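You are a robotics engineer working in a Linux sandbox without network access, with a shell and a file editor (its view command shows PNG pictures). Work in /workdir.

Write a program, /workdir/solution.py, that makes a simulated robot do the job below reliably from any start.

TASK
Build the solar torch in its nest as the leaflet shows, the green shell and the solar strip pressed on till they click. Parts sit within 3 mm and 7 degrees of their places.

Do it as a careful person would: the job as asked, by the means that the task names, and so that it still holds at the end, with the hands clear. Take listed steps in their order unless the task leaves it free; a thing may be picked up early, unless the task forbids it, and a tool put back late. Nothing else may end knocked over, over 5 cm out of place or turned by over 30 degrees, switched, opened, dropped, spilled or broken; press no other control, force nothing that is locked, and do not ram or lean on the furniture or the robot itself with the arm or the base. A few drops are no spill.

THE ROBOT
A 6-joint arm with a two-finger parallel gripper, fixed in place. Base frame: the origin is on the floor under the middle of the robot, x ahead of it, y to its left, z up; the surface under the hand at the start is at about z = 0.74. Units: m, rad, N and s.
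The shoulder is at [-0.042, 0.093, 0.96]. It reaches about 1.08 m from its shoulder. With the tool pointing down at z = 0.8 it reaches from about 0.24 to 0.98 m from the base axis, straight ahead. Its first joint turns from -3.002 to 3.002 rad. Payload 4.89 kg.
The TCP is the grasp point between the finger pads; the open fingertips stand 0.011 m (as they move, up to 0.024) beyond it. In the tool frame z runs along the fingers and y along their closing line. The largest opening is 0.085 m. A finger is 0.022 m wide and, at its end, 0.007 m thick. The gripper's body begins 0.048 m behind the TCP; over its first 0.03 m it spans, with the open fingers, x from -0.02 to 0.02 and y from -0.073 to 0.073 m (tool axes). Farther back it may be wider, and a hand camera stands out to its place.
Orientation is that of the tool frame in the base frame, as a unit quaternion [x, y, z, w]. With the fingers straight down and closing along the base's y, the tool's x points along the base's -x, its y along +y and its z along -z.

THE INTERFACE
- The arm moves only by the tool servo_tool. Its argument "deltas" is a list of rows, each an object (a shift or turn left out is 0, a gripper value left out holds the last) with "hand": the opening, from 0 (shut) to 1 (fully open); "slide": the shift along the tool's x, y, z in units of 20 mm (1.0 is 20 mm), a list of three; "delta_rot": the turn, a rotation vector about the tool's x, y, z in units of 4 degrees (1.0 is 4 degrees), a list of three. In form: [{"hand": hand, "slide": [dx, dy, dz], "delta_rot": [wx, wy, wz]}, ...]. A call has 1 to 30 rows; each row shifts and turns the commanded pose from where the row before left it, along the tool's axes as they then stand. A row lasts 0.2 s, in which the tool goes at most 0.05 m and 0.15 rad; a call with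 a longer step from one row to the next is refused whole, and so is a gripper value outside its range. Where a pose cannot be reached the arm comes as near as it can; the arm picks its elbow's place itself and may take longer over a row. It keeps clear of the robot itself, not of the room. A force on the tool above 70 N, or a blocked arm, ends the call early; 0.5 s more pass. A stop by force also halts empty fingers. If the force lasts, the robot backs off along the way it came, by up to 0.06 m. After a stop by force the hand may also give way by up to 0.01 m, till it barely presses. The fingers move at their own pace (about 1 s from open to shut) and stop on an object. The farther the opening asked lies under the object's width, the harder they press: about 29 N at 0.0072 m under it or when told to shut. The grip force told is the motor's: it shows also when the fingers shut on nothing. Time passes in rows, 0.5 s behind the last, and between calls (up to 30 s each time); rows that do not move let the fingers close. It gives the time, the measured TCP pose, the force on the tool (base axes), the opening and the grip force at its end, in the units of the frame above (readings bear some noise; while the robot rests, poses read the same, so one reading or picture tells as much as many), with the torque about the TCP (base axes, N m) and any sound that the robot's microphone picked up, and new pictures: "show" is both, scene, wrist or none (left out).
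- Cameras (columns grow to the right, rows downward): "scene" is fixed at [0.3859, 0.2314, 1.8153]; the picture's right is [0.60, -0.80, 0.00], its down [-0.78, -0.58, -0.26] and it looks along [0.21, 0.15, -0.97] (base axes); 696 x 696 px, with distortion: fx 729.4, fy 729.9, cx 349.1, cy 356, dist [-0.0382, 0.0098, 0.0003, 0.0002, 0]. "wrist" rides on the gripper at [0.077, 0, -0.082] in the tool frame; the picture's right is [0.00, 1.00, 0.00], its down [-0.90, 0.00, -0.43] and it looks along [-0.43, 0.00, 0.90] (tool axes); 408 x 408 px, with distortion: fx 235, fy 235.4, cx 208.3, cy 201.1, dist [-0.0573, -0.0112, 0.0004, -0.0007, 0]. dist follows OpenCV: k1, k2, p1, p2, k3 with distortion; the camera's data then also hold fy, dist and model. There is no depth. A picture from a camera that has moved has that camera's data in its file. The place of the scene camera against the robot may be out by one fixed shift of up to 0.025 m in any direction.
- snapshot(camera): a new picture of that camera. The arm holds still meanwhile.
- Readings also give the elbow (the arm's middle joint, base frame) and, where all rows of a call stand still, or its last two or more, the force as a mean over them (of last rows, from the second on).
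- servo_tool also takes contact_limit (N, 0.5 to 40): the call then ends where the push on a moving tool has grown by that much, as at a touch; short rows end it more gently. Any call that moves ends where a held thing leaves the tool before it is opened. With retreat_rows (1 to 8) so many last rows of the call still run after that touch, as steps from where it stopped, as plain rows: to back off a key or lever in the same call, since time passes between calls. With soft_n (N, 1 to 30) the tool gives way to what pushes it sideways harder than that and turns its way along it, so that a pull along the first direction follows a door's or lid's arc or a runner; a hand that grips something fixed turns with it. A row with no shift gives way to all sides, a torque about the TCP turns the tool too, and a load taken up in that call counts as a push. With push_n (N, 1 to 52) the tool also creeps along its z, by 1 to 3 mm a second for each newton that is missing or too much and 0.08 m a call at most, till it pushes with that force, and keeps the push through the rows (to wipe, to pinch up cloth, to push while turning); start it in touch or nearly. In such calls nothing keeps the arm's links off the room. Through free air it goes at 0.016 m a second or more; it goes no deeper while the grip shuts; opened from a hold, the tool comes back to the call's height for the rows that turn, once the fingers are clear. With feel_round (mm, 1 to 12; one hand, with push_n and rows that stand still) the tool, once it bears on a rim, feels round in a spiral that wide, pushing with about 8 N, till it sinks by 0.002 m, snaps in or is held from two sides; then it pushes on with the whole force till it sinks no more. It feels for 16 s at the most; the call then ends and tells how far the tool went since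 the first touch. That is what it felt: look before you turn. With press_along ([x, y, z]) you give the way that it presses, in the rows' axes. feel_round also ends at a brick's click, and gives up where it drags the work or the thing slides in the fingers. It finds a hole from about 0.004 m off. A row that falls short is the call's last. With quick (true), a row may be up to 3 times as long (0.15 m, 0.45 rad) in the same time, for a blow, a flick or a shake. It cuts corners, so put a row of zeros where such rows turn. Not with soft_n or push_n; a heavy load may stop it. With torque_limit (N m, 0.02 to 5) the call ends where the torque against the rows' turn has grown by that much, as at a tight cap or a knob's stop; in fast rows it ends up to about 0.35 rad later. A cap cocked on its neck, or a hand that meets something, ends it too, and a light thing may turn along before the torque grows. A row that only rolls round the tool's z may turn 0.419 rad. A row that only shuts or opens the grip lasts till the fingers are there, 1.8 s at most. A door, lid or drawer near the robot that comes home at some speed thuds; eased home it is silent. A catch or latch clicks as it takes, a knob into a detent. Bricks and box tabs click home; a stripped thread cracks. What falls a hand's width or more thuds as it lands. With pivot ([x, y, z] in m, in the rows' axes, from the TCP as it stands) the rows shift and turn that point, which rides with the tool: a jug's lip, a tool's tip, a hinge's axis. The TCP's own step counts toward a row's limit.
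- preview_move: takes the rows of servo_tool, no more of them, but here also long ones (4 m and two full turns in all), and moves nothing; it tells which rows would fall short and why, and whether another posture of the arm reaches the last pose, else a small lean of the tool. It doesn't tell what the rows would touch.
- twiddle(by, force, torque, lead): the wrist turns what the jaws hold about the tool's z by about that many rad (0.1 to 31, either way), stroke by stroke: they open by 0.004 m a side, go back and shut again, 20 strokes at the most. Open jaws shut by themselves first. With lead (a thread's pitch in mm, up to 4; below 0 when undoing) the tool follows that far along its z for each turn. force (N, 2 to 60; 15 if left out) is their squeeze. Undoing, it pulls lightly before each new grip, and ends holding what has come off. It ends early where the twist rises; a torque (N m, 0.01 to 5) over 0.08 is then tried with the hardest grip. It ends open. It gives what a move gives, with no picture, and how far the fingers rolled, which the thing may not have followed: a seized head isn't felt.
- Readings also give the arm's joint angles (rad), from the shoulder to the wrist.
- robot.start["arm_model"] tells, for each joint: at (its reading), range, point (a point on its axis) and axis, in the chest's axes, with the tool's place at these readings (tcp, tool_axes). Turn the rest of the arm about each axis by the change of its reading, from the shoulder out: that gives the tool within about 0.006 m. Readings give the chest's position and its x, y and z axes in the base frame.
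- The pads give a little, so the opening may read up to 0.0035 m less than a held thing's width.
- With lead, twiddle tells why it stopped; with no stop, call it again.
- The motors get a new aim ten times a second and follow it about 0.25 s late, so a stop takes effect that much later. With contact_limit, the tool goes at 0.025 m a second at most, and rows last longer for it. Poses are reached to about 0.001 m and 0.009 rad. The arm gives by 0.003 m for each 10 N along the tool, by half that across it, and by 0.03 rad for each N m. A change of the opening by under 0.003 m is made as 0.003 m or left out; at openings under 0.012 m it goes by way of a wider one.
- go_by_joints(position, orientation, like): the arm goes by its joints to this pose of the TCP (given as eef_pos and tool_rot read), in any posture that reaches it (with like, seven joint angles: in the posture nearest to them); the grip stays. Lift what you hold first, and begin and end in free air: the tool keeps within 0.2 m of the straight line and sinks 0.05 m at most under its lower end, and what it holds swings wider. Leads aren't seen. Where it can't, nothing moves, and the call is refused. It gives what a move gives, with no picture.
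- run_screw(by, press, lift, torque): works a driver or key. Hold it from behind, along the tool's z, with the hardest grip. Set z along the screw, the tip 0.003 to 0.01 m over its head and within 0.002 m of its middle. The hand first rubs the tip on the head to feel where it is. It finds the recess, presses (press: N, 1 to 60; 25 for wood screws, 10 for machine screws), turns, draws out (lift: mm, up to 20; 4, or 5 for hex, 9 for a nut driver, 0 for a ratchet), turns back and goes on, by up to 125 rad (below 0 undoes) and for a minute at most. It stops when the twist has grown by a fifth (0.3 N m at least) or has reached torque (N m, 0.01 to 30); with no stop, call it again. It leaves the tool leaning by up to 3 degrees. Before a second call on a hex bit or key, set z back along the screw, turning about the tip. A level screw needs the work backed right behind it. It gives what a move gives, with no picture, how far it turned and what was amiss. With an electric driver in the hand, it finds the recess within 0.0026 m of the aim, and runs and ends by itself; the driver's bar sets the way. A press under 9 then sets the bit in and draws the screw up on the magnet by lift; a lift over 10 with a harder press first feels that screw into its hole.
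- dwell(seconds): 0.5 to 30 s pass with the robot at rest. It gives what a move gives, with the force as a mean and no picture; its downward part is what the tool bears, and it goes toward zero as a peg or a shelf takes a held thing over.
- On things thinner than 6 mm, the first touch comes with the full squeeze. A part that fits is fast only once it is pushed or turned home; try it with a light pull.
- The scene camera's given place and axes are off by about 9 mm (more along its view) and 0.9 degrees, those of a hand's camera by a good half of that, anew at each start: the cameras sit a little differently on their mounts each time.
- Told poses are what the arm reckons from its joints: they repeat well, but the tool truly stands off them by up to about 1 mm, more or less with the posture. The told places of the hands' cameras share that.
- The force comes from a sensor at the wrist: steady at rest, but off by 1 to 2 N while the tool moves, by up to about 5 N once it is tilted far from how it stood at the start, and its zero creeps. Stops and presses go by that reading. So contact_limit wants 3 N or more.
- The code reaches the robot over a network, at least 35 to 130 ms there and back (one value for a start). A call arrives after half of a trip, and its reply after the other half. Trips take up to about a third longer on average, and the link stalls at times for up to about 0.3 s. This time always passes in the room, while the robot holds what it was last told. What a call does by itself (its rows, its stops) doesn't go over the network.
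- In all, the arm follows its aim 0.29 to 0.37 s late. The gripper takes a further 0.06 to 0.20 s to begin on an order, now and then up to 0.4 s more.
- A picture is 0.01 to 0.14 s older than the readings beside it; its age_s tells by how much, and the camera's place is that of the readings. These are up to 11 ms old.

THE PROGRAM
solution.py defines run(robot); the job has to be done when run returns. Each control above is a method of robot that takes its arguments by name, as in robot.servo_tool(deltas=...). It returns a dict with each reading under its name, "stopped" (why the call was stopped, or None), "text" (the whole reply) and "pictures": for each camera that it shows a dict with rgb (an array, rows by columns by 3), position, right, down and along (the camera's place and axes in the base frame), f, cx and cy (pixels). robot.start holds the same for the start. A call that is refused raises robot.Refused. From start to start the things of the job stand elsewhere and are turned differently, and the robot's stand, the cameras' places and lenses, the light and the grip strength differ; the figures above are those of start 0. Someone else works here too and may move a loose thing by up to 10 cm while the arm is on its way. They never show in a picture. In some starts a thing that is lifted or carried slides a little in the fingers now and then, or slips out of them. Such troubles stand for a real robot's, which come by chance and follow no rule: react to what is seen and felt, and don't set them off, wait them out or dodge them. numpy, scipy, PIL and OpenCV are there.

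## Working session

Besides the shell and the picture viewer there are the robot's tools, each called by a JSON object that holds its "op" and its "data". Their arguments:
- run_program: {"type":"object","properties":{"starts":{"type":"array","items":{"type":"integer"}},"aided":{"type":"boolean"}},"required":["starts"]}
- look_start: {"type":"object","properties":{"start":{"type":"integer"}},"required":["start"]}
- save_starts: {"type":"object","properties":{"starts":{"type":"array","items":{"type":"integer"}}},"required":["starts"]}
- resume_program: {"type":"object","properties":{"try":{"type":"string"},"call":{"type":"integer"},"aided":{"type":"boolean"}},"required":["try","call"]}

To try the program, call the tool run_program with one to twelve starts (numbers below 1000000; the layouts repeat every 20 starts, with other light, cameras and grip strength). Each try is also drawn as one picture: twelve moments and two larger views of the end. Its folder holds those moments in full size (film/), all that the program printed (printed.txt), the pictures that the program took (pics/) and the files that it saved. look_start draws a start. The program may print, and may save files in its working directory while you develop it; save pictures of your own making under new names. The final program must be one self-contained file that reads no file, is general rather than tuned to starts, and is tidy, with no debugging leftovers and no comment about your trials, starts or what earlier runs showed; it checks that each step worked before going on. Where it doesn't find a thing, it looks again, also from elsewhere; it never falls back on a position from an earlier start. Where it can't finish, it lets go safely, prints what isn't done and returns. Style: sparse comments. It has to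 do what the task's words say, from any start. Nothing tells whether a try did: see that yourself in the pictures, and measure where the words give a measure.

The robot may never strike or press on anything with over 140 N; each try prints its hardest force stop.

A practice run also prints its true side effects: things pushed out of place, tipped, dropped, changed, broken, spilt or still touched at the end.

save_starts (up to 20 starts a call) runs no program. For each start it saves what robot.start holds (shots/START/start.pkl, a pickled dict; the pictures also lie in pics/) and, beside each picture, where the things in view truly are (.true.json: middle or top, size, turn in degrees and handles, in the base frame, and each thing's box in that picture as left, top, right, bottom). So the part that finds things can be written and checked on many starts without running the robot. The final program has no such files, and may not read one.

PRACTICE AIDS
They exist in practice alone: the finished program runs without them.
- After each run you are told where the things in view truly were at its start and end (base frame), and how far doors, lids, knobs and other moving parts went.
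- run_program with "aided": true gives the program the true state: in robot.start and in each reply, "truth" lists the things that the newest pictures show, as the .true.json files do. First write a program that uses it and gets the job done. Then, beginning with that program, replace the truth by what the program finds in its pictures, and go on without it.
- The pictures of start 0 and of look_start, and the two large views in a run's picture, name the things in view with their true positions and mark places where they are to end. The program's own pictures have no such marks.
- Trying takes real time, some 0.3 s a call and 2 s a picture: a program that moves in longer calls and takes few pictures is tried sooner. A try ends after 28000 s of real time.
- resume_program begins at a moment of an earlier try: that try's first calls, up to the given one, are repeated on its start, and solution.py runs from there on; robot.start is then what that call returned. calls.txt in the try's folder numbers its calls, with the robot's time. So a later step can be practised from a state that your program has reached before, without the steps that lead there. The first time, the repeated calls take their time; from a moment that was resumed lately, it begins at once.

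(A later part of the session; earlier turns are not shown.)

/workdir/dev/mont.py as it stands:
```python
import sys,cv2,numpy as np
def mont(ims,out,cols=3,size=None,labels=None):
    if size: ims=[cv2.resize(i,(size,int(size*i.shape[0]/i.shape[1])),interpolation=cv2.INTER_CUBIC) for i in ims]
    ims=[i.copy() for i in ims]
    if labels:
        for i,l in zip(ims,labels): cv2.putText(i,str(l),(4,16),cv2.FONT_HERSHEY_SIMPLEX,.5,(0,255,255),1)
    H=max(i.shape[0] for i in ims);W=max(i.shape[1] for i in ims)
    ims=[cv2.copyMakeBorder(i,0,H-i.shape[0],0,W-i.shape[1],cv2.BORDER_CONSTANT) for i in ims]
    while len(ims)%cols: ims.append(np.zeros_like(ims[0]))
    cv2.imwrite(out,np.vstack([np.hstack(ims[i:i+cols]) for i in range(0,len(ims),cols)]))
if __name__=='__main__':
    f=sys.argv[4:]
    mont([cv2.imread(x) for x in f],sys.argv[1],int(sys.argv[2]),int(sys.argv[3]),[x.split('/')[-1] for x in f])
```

```bash
cd /workdir; cat > dev/base.py <<'EOF'
import numpy as np, cv2, pickle, json
from scipy.spatial.transform import Rotation as Rot
np.set_printoptions(linewidth=200, suppress=True)
def rot(v): return Rot.from_rotvec(v).as_matrix()
def down(yaw, tilt=0.0):
    c, s = np.cos(yaw), np.sin(yaw)
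    return np.array([[-c, -s, 0], [-s, c, 0], [0, 0, -1.0]]) @ rot([0, tilt, 0])
def wrap(a): return (a + np.pi) % (2 * np.pi) - np.pi
def q1(p): return np.arctan2(p[1], p[0] - .06) - np.arcsin(.1333 / np.hypot(p[1], p[0] - .06))
def ext(gap): return np.interp(gap, [0, .009, .017, .030, .042, .051, .0685, .0853], [.0241, .0245, .0244, .0235, .0223, .0209, .017, .011])
CAM = np.array([0.077, 0, -0.082]); ALONG = np.array([-0.432, 0, 0.902])
class Arm:
    def __init__(s, robot):
        s.r = robot; s.last = robot.start
        s.p = np.array(s.last['eef_pos'], float); s.R = Rot.from_quat(s.last['tool_rot']).as_matrix()
        s.yaw = np.arctan2(-s.R[0, 1], s.R[1, 1]); s.tilt = 0.0; s.R = down(s.yaw)
    def go(s, p, yaw=None, tilt=None, hand=None, show=None, step=0.04, settle=0, **k):
        p = np.array(p, float)
        yaw = s.yaw if yaw is None else q1(p) + wrap(yaw - q1(p))
        tilt = s.tilt if tilt is None else tilt
        n = max(1, int(np.ceil(max(np.linalg.norm(p - s.p) / step, (abs(yaw - s.yaw) + abs(tilt - s.tilt)) / .14))))
        rows = []; R = s.R; p0 = s.p
        for i in range(1, n + 1):
            Rn = down(s.yaw + (yaw - s.yaw) * i / n, s.tilt + (tilt - s.tilt) * i / n)
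            row = {'slide': list(map(float, R.T @ (p - s.p) / n / .02)), 'delta_rot': list(map(float, Rot.from_matrix(R.T @ Rn).as_rotvec() / np.radians(4)))}
            if hand is not None: row['hand'] = hand
            rows.append(row); R = Rn
        rows += [{}] * settle
        s.p, s.R, s.yaw, s.tilt = p, R, yaw, tilt
        while rows:
            kw = dict(k)
            if show and len(rows) <= 30: kw['show'] = show
            s.last = s.r.servo_tool(deltas=rows[:30], **kw); rows = rows[30:]
            if s.last['stopped']:
                u = (p - p0) / (np.linalg.norm(p - p0) + 1e-9)
                s.p = p0 + u * (u @ (np.array(s.last['eef_pos']) - p0))
                break
        return s.last
    def hand(s, gap, **k):
        s.last = s.r.servo_tool(deltas=[{'hand': gap / .085}], **k); return s.last
    def view(s, c, yaw, tilt, dist, **k):
        p = np.array(c) - down(yaw, tilt) @ (CAM + dist * ALONG)
        return s.go(p, yaw, tilt, show='wrist', settle=1, **k)
EOF
cat dev/base.py > solution.py; cat >> solution.py <<'EOF'

def run(robot):
    a = Arm(robot)
    T = {t['name']: t for t in robot.start['truth']}
    log = []; d = np.radians
    def rec(tag, r):
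        log.append((tag, r)); e = Rot.from_matrix(Rot.from_quat(r['tool_rot']).as_matrix() @ a.R.T).as_rotvec()
        print(len(log) - 1, tag, np.round((r['eef_pos'] - a.p) * 1e3, 1), np.round(e * 1e3, 1), r['finger_gap'], r['finger_force'], r['ft_force'], r['stopped'])
    spots = {'switch block': (.55, .05), 'circuit board': (.55, -.05), 'charging pin block': (.65, .0), 'torch battery': (.45, .0), 'lower shell': (.45, .2), 'upper shell': (.35, .4)}
    for n, w, tip, turn in [('switch block', .012, .750, 0), ('circuit board', .010, .746, 0), ('charging pin block', .026, .752, 0), ('torch battery', .026, .752, 0), ('lower shell', .042, .748, 0), ('upper shell', .042, .743, 0)]:
        c = np.array(T[n]['centre']); y = d(T[n]['yaw'])
        flip = abs(wrap(y - d(45))) > np.pi / 2
        if flip: y += np.pi
        z = tip + ext(w)
        a.go([a.p[0], a.p[1], max(a.p[2], .86)], tilt=0)
        a.go([c[0], c[1], .86], y, 0, hand=(w + .014) / .085)
        a.go([c[0], c[1], z + .03])
        rec(n + ' pre', a.go([c[0], c[1], z], step=.005, contact_limit=6, show='wrist'))
        rec(n + ' grip', a.hand(0, show='wrist'))
        a.go([c[0], c[1], .84])
        rec(n + ' held', a.go([*spots[n], .84], 0, show='wrist'))
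        a.go([*spots[n], z + .01])
        rec(n + ' down', a.go([*spots[n], z - .004], step=.002, contact_limit=4))
        a.hand(w + .014)
        a.go([*spots[n], .82]); a.hand(.085)
        c = np.array([*spots[n], .75])
        if 'shell' in n:
            V = [(0, 25.6, .2, 0), (0, 0, .16, .04), (90, 25.6, .135, .06), (90, 25.6, .135, 0), (90, 25.6, .135, -.06), (90, -15, .16, 0.04), (90, -15, .16, -0.04), (-90, -15, .16, .04), (-90, -15, .16, -.04), (-90, 25.6, .18, 0)]
        else:
            V = [(0, 25.6, .13, 0), (0, -15, .13, 0), (45, 0, .13, 0), (90, -15, .13, 0), (135, -15, .13, 0), (-45, 0, .13, 0), (-90, -15, .13, 0), (-150, -15, .13, 0)]
        for yaw, tilt, dist, off in V:
            rec(n, a.view(c + [off, 0, 0], d(yaw), d(tilt), dist))
    a.go([a.p[0], a.p[1], .88], tilt=0)
    for n in ('round lens', 'lamp cup', 'solar strip'):
        for yaw, tilt, dist in [(45, 25.6, .15), (45, -15, .15), (-45, 0, .16), (0, 0, .15), (100, 0, .16), (-135, -10, .16)]:
            rec(n, a.view(T[n]['centre'], d(yaw), d(tilt), dist))
    pickle.dump(log, open('log.pkl', 'wb'))
EOF
```

```text
(no output)
```

{"op": "run_program", "data": {"starts": [0], "aided": true}}

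```text
start 0: the program ran to its end; ended at 340 s after 147 calls; force stops 0; side effects: none; picture: runs/006_start0/film.png
truly, at the start (base frame, m): lower shell middle [0.568, 0.514, 0.75], turned -34.0 degrees; charging pin block middle [0.792, 0.212, 0.751], turned 149.0 degrees; torch battery middle [0.726, 0.336, 0.751], turned 118.0 degrees; circuit board middle [0.721, 0.454, 0.747], turned 61.0 degrees; switch block middle [0.661, 0.409, 0.75], turned -132.0 degrees; lamp cup middle [0.743, 0.173, 0.771], turned -135.0 degrees; round lens middle [0.699, 0.218, 0.771], turned -45.0 degrees; upper shell middle [0.506, 0.736, 0.754], turned 87.0 degrees; solar strip middle [0.818, 0.103, 0.76], turned -45.0 degrees
truly, at the end (base frame, m): lower shell middle [0.449, 0.2, 0.75], turned 0.0 degrees; charging pin block middle [0.649, 0.0, 0.751], turned 180.0 degrees; torch battery middle [0.452, 0.0, 0.751], turned 0.0 degrees; circuit board middle [0.55, -0.051, 0.747], turned 0.0 degrees; switch block middle [0.753, 0.397, 0.75], turned -127.0 degrees; lamp cup middle [0.743, 0.173, 0.771], turned -135.0 degrees; round lens middle [0.699, 0.218, 0.771], turned -45.0 degrees; upper shell middle [0.352, 0.401, 0.754], turned 0.0 degrees; solar strip middle [0.818, 0.103, 0.76], turned -45.0 degrees; leaflet middle [0.867, 0.519, 0.873], turned -44.0 degrees
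 -0.3, -0.6] None
65 upper shell down [ 2.8  1.2 -0. ] [ 0.  2. -4.] 0.0359 28.6 [0.1, -0.1, 0.6] stopped in row 6: the force on the tool changed by as much as was asked; the commanded pose now lies on the row's line, as far along as the tool got
66 upper shell [3.1 0.5 0.8] [ 3.  -1.  -4.8] 0.0853 0.0 [-0.1, 0.5, -0.4] None
67 upper shell [ 3.2  1.  -0.5] [ 4.  2. -2.] 0.0853 0.1 [-0.1, -0.2, 0.4] None
68 upper shell [3.2 1.3 0.3] [ 1.8 -1.6 -6.9] 0.0853 0.0 [-0.2, -1.1, 0.6] None
69 upper shell [2.7 1.5 0.2] [ 1.8 -1.6 -6.9] 0.0853 0.1 [0.5, -0.9, 0.3] None
70 upper shell [ 2.7  1.5 -0.4] [ 1.8 -1.6 -6.9] 0.0853 0.1 [0.3, -1.1, 0.6] None
71 upper shell [3.8 1.  0.1] [ 3.4  2.1 -5.4] 0.0853 0.1 [0.1, 0.7, -0.3] None
72 upper shell [ 3.   1.1 -0. ] [ 0.6  2.1 -5.4] 0.0853 0.0 [0.0, -0.2, -0.1] None
73 upper shell [ 3.7  0.9 -0.5] [-2.2 -0.9 -7. ] 0.0853 0.0 [-0.3, -0.9, 0.4] None
74 upper shell [ 3.4  1.7 -0.3] [-2.  -0.7 -5.6] 0.0853 0.0 [0.4, -0.4, 0.2] None
75 upper shell [3.2 1.9 0.3] [-0.4  5.1 -3.2] 0.0853 0.0 [-0.2, 0.5, -0.4] None
76 round lens [ 2.2 -0.6  0.1] [-0.3  2.1 -5.3] 0.0853 0.1 [0.0, -0.1, 0.4] None
77 round lens [ 1.8 -0.6  0.1] [-0.1  1.5 -3.3] 0.0853 0.1 [0.2, 0.2, 0.2] None
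78 round lens [ 1.4 -0.5 -0.5] [ 1.8 -0.8 -3.1] 0.0853 0.0 [0.2, -0.1, -0.2] None
79 round lens [ 2.2 -0.6 -0.5] [ 2.  2. -4.] 0.0853 0.1 [-0.3, 0.1, 0.2] None
80 round lens [ 2.  -0.5  0.4] [-1.5  1.3 -6. ] 0.0853 0.1 [0.2, 0.1, -0.1] None
81 round lens [ 1.8 -0.4  0.4] [-2.9  1.7 -9. ] 0.0853 0.0 [0.2, -0.5, 0.1] None
82 lamp cup [ 2.1 -1.   0. ] [ 2.8  6.  -3.7] 0.0853 0.0 [0.1, -0.2, 0.2] None
83 lamp cup [ 1.6 -0.9 -0.3] [-2.7  2.6 -3.4] 0.0853 0.1 [0.3, 0.0, -0.2] None
84 lamp cup [ 1.5 -1.1 -0.6] [ 2.3  5.5 -9.4] 0.0853 0.1 [0.1, 0.0, 0.2] None
85 lamp cup [ 1.6 -1.1 -0.3] [ -2.   8. -10.] 0.0853 0.1 [0.1, -0.2, 0.2] None
86 lamp cup [ 1.9 -1.   0.1] [ 1.3  1.5 -6. ] 0.0853 0.1 [0.2, 0.0, -0.2] None
87 lamp cup [ 1.3 -0.9 -0.1] [ 0.   5.  -9.4] 0.0853 0.1 [0.3, -0.2, 0.4] None
88 solar strip [ 1.2 -1.4 -1.1] [-2.2  5.6 -7.4] 0.0853 0.1 [-0.1, -0.2, 0.4] None
89 solar strip [ 0.9 -1.  -1.1] [-1.4  5.3 -4.9] 0.0853 0.1 [0.5, 0.2, 0.1] None
90 solar strip [ 1.3 -1.7 -0. ] [ 1.8 -0.8 -9.4] 0.0853 0.1 [0.3, -0.2, 0.5] None
91 solar strip [ 0.8 -1.8 -0.6] [ 2.  2. -6.] 0.0853 0.2 [0.1, 0.4, 0.3] None
92 solar strip [ 0.7 -1.5 -0.7] [-3.1  2.6 -6. ] 0.0853 0.1 [0.4, 0.0, -0.3] None
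93 solar strip [ 1.4 -1.7 -0.6] [ 5.5  3.2 -5.2] 0.0853 0.1 [0.1, -0.3, -0.1] None
```

```bash
cd /workdir; head -66 runs/006_start0/printed.txt | cut -c1-110 | tr -s ' ' | awk 'NR<6 || /pre|grip|held|down/'; python3 -c "
import sys; sys.path.insert(0,'dev')
from mont import *; import pickle
L=pickle.load(open('runs/006_start0/log.pkl','rb'))
S=[(i,t,r) for i,(t,r) in enumerate(L) if t.endswith('held') or t.endswith('grip')]
mont([r['pictures']['wrist']['rgb'][:,:,::-1] for i,t,r in S],'pics/a.png',4,408,[f'{i} {t}' for i,t,r in S])
"
```

```text
0 switch block pre [ 0.5 -0.2 0.2] [-1.8 -0.8 0.1] 0.0265 0.1 [0.0, 0.2, 0.6] None
1 switch block grip [ 0.5 -0.2 0.3] [-1.8 -0.8 0.1] 0.0 20.7 [0.0, 0.2, 0.5] None
2 switch block held [ 0.3 -0.4 0.8] [ 4. -6. -2.] 0.0 20.7 [-0.3, 0.2, 0.1] None
3 switch block down [ 0.6 -0.3 -0.2] [ 2. -2. -2.] 0.0 20.6 [0.1, 0.1, 0.2] None
4 switch block [ 0.8 -0.1 0.3] [ 0. -3.4 -0. ] 0.0853 0.0 [-0.2, 1.0, -0.3] None
12 circuit board pre [1.3 0. 0.2] [ 1. -1.7 -4. ] 0.0239 0.1 [0.1, 0.3, 0.6] None
13 circuit board grip [ 1.3 -0.1 0.5] [ 1. -1.7 -4. ] 0.0101 28.8 [0.2, -0.1, 1.2] None
14 circuit board held [-0.3 -0.6 0.6] [-2. -0. -0.] 0.0101 28.6 [0.1, 0.1, -0.4] None
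15 circuit board down [ 0.2 -0.2 -0. ] [-0. 2. -0.] 0.0101 28.5 [0.0, 0.2, 0.4] stopped in row 7: the force o
24 charging pin block pre [ 1.2 -0.7 0.4] [-1.9 0.5 -3.7] 0.0403 0.1 [0.3, 0.1, 0.5] None
25 charging pin block grip [ 1.2 -0.6 0.5] [-1.9 0.5 -3.7] 0.026 29.5 [0.3, 0.1, 0.8] None
26 charging pin block held [-0.2 -0.8 0.6] [ 2. 2. -4.] 0.026 28.6 [-0.2, 0.4, -0.3] None
27 charging pin block down [ 0. -0.4 -0. ] [ 2. 2. -6.] 0.026 29.1 [0.5, 0.3, 0.8] stopped in row 8: the for
36 torch battery pre [ 2.2 -0.8 0.3] [-1. -1.7 -2.9] 0.0403 0.1 [0.5, 0.0, 0.6] None
37 torch battery grip [ 2.2 -0.8 0.4] [-1. -1.7 -2.9] 0.026 28.6 [0.4, -0.1, 0.8] None
38 torch battery held [-0.1 0.3 0.4] [ 2. -2. -8.] 0.026 28.7 [0.2, -0.1, -0.1] None
39 torch battery down [-0.2 0.6 -0. ] [ 2. -4. -8.] 0.026 29.0 [0.4, 0.0, 0.7] stopped in row 8: the force on
48 lower shell pre [ 3.2 -0.2 0.5] [-0.6 -1.9 -7.7] 0.0565 0.1 [0.3, 0.2, 0.6] None
49 lower shell grip [ 3.2 -0.2 1.1] [-0.6 -1.9 -7.7] 0.0376 29.1 [-0.1, 0.1, 2.5] None
50 lower shell held [0.9 0.3 0.2] [ 6. -0. -6.] 0.0376 28.6 [0.0, -0.1, 0.1] None
51 lower shell down [ 1.5 0.9 -0. ] [ 6. -0. -6.] 0.0376 28.3 [-0.3, 0.2, 0.3] stopped in row 7: the force on
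62 upper shell pre [ 5.2 0.4 -0.1] [ 3. 5.6 -7. ] 0.0561 0.0 [0.2, -0.3, 0.2] None
63 upper shell grip [5.2 0.7 0.9] [ 1.5 1.4 -7. ] 0.0367 28.5 [0.6, -0.6, 1.9] None
64 upper shell held [2.5 0.7 0.6] [ 0. 6. -4.] 0.0363 28.5 [0.1, -0.3, -0.6] None
65 upper shell down [ 2.8 1.2 -0. ] [ 0. 2. -4.] 0.0359 28.6 [0.1, -0.1, 0.6] stopped in row 6: the force on
```

View /workdir/pics/a.png

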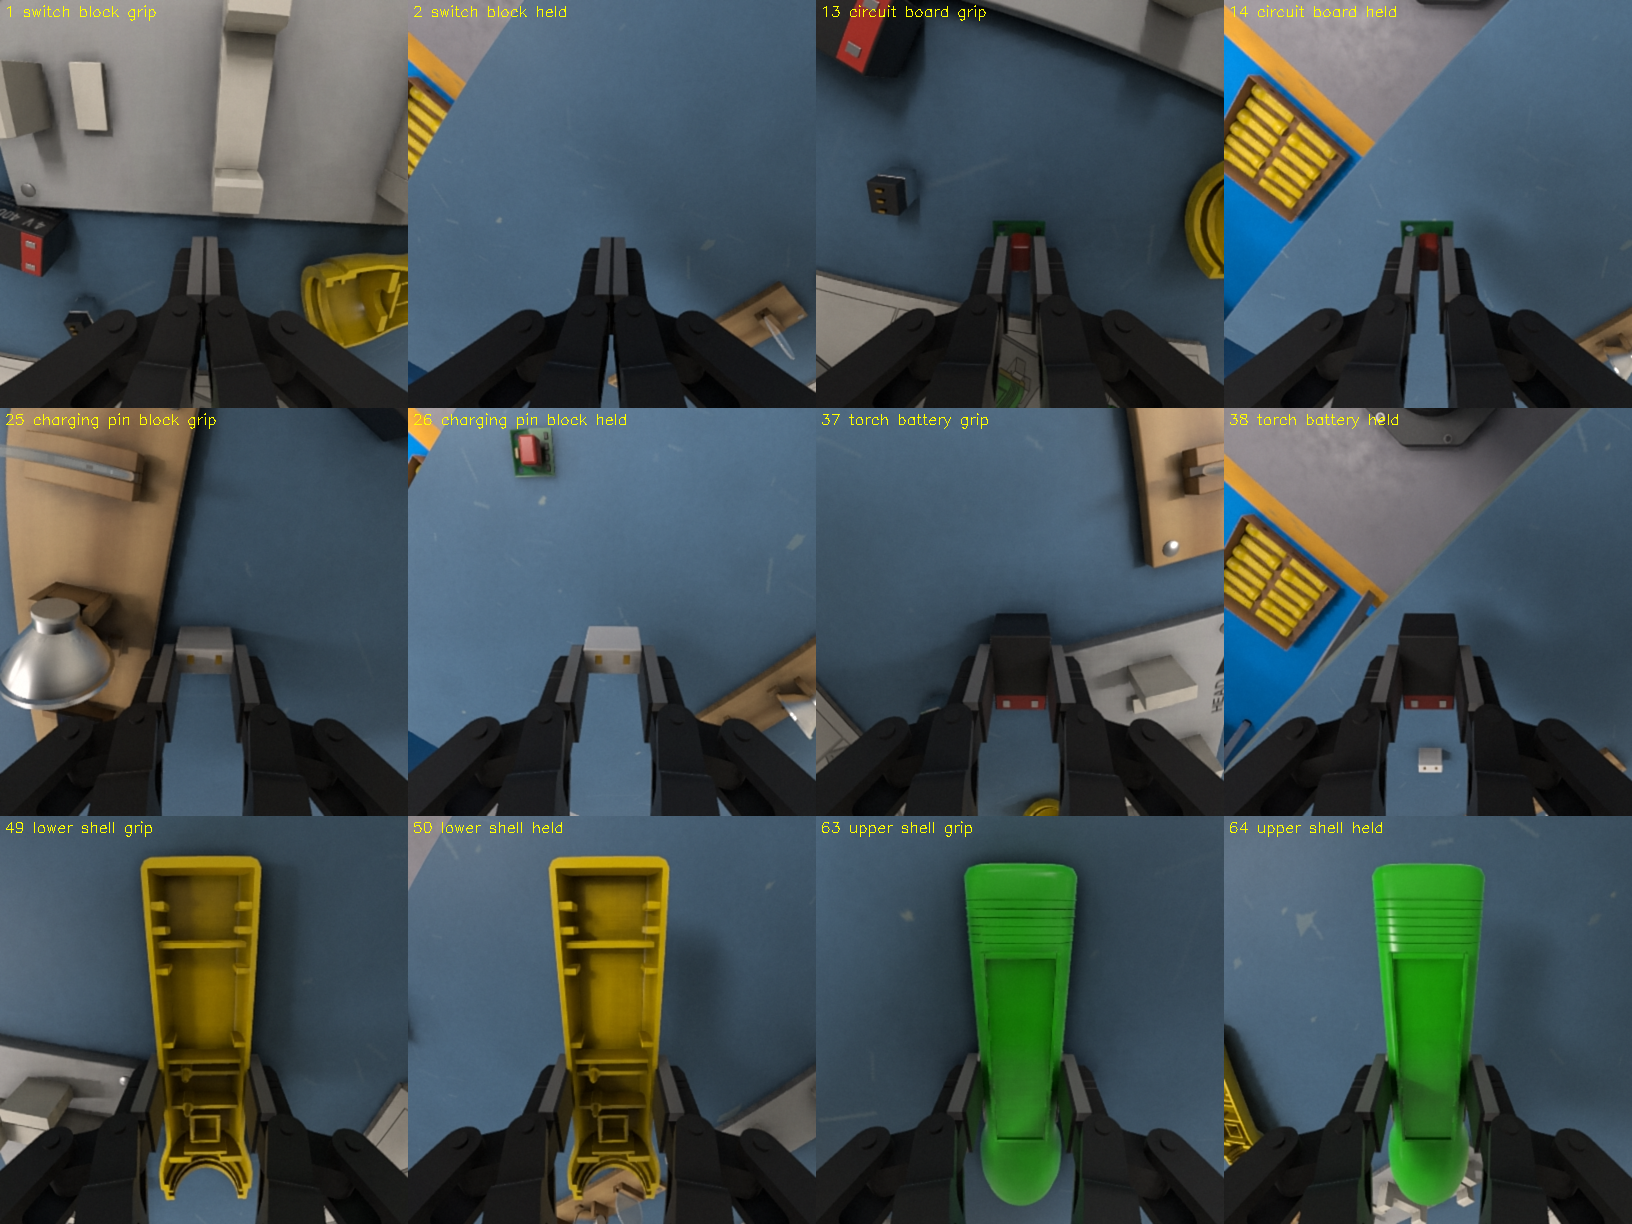

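```bash
cd /workdir; python3 -c "
import sys; sys.path.insert(0,'dev')
from mont import *; import pickle
L=pickle.load(open('runs/006_start0/log.pkl','rb'))
def im(i,h): return L[i][1]['pictures']['wrist']['rgb'][201-h:201+h,208-h:208+h,::-1]
g=lambda x:(255*(x/255.)**.7).astype(np.uint8)
I=list(range(16,24))+list(range(28,36))
mont([g(im(i,48)) for i in I],'pics/a.png',4,420,I)
I=[54,55,56,57,58,59]
mont([g(im(i,125)) for i in I],'pics/b.png',3,625,I)
"
```

```text
(no output)
```

View /workdir/pics/a.png

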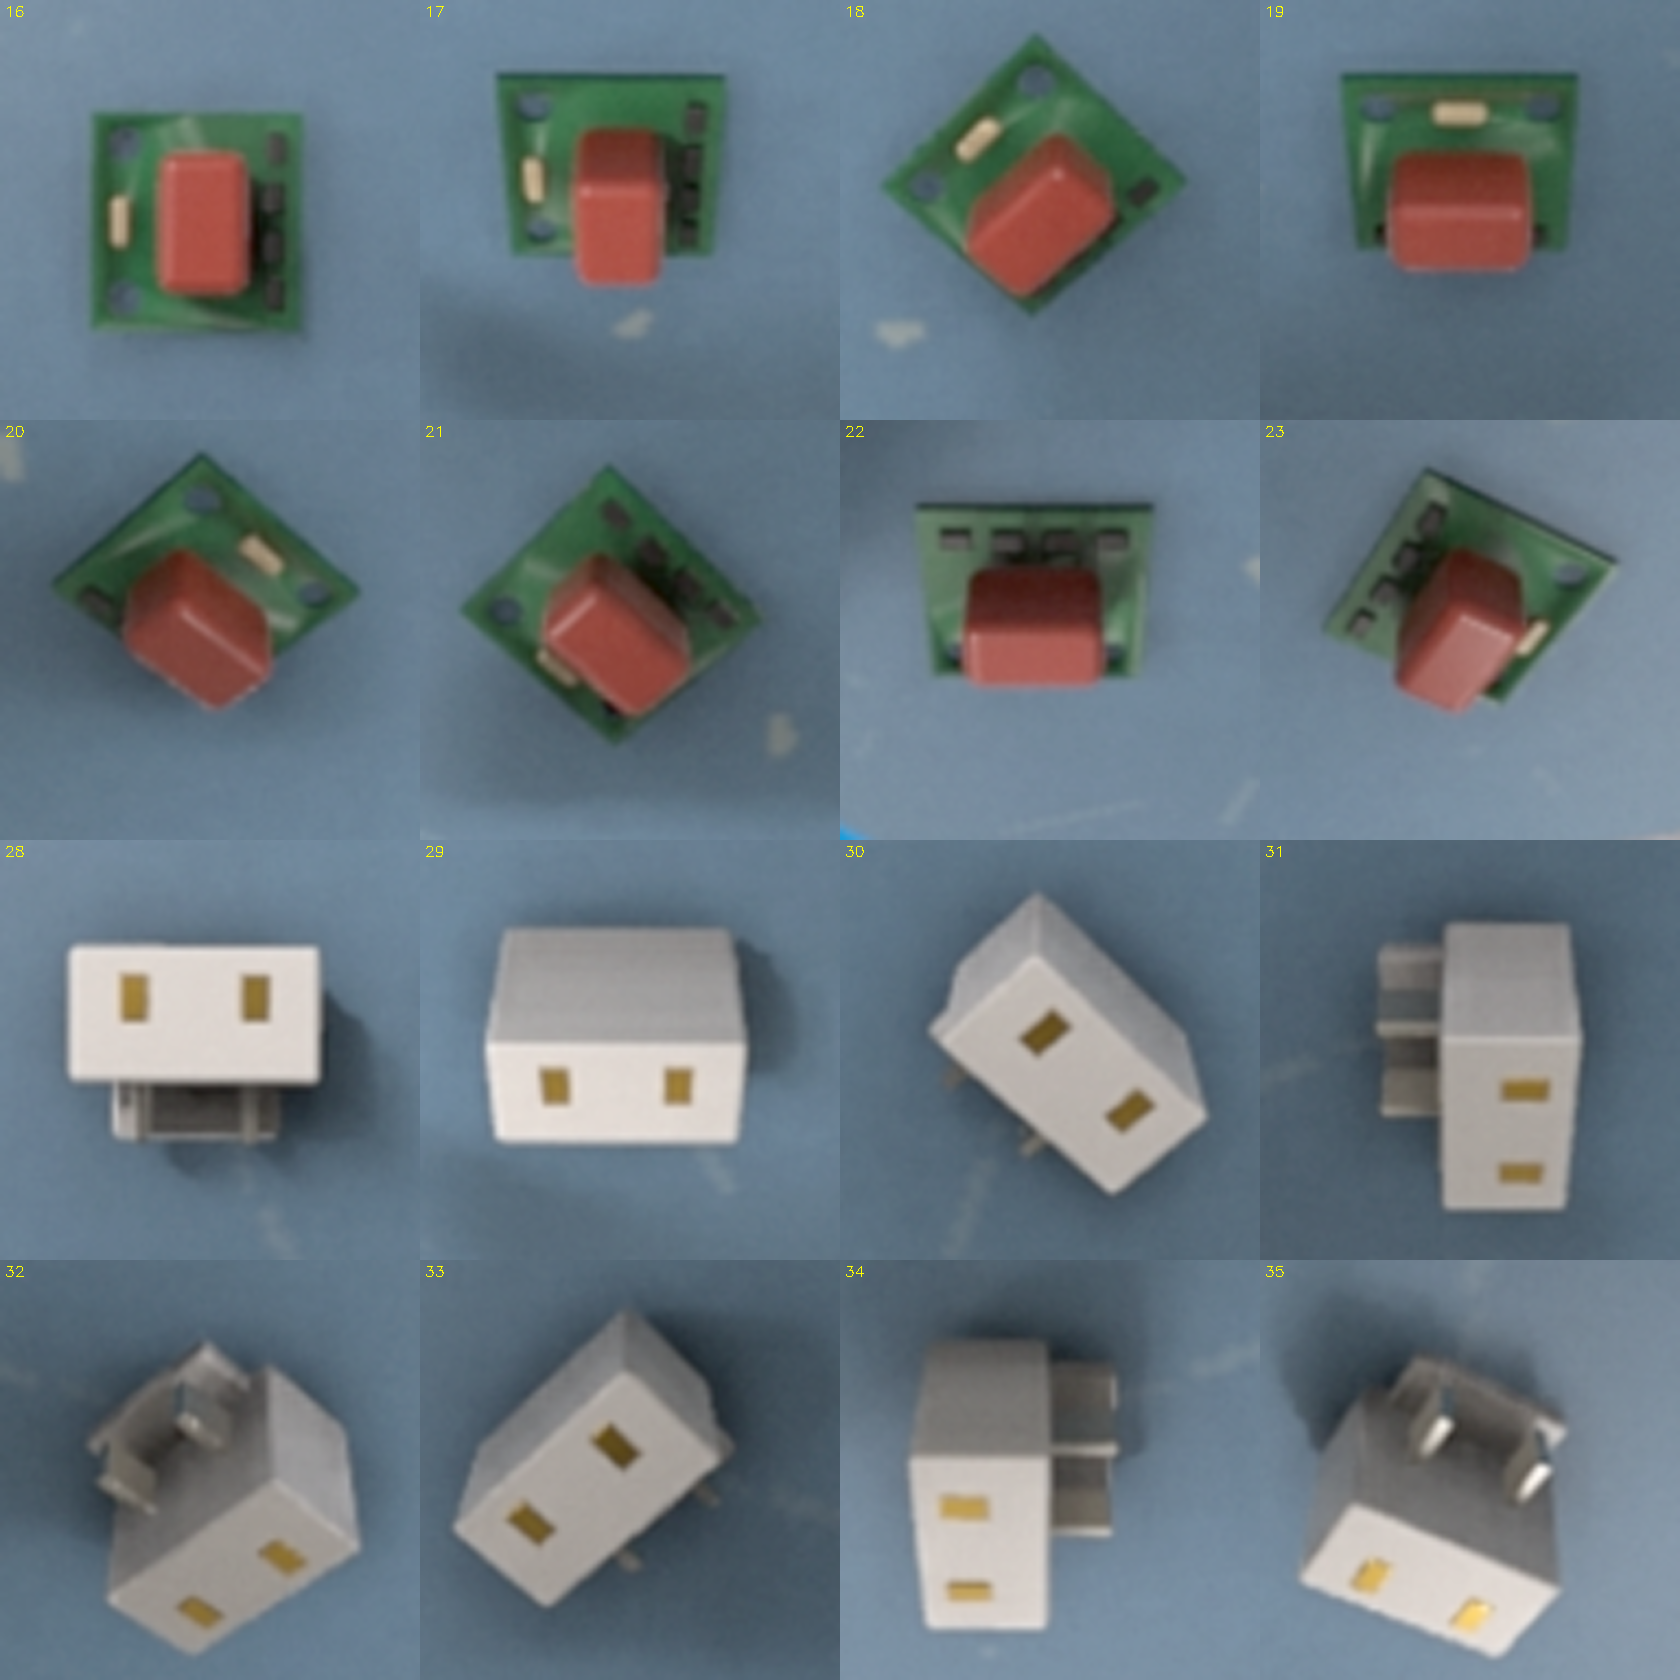

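View /workdir/pics/b.png

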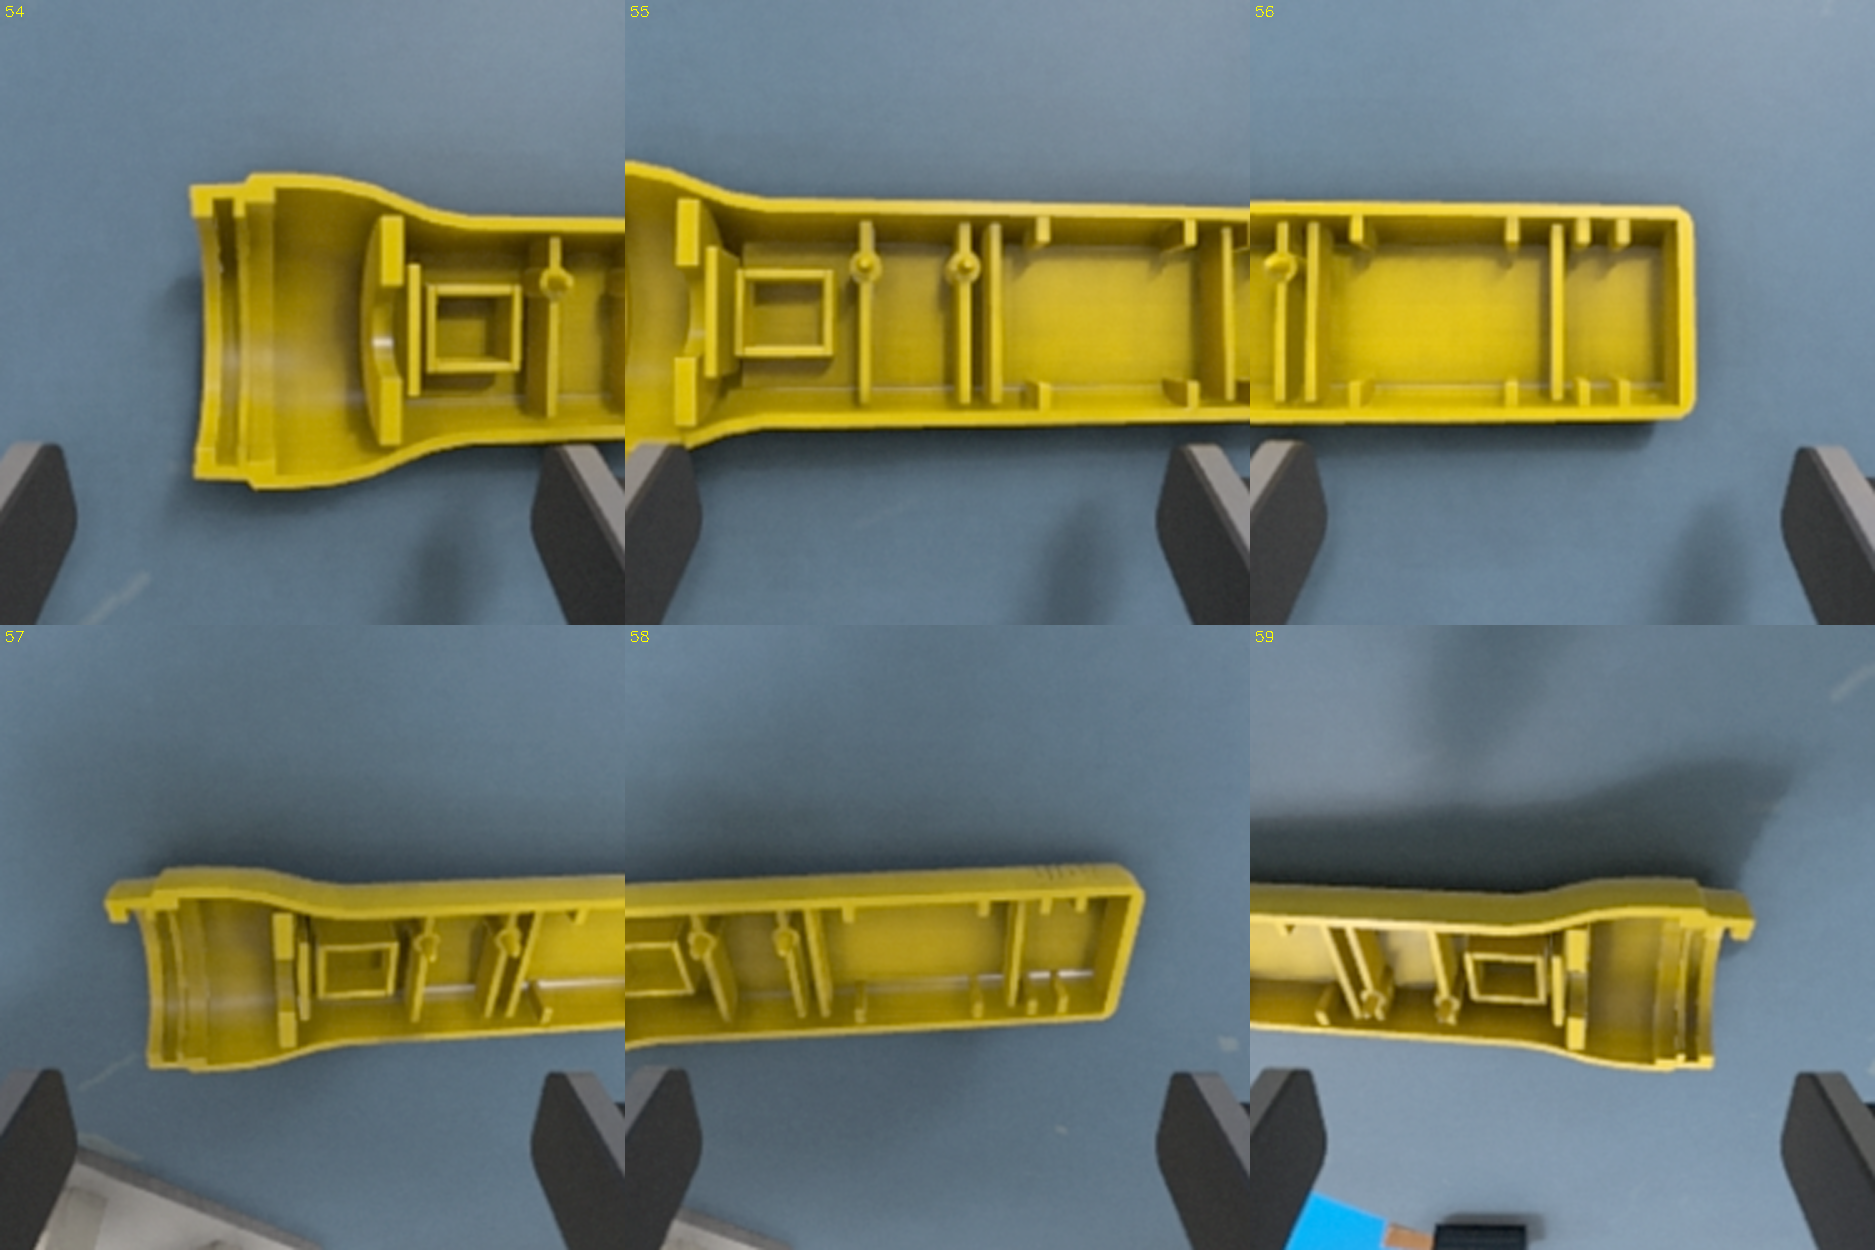

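```bash
cd /workdir; python3 -c "
import sys; sys.path.insert(0,'dev')
from mont import *; import pickle
L=pickle.load(open('runs/006_start0/log.pkl','rb'))
def im(i,h): return L[i][1]['pictures']['wrist']['rgb'][201-h:201+h,208-h:208+h,::-1]
g=lambda x:(255*(x/255.)**.7).astype(np.uint8)
I=[76,78,79,81,82,83,84,87,88,89,90,91]
mont([g(im(i,64 if i<88 else 85)) for i in I],'pics/a.png',4,420,I)
I=[68,69,70,71,72,73]
mont([g(im(i,125)) for i in I],'pics/b.png',3,560,I)
"
```

```text
(no output)
```

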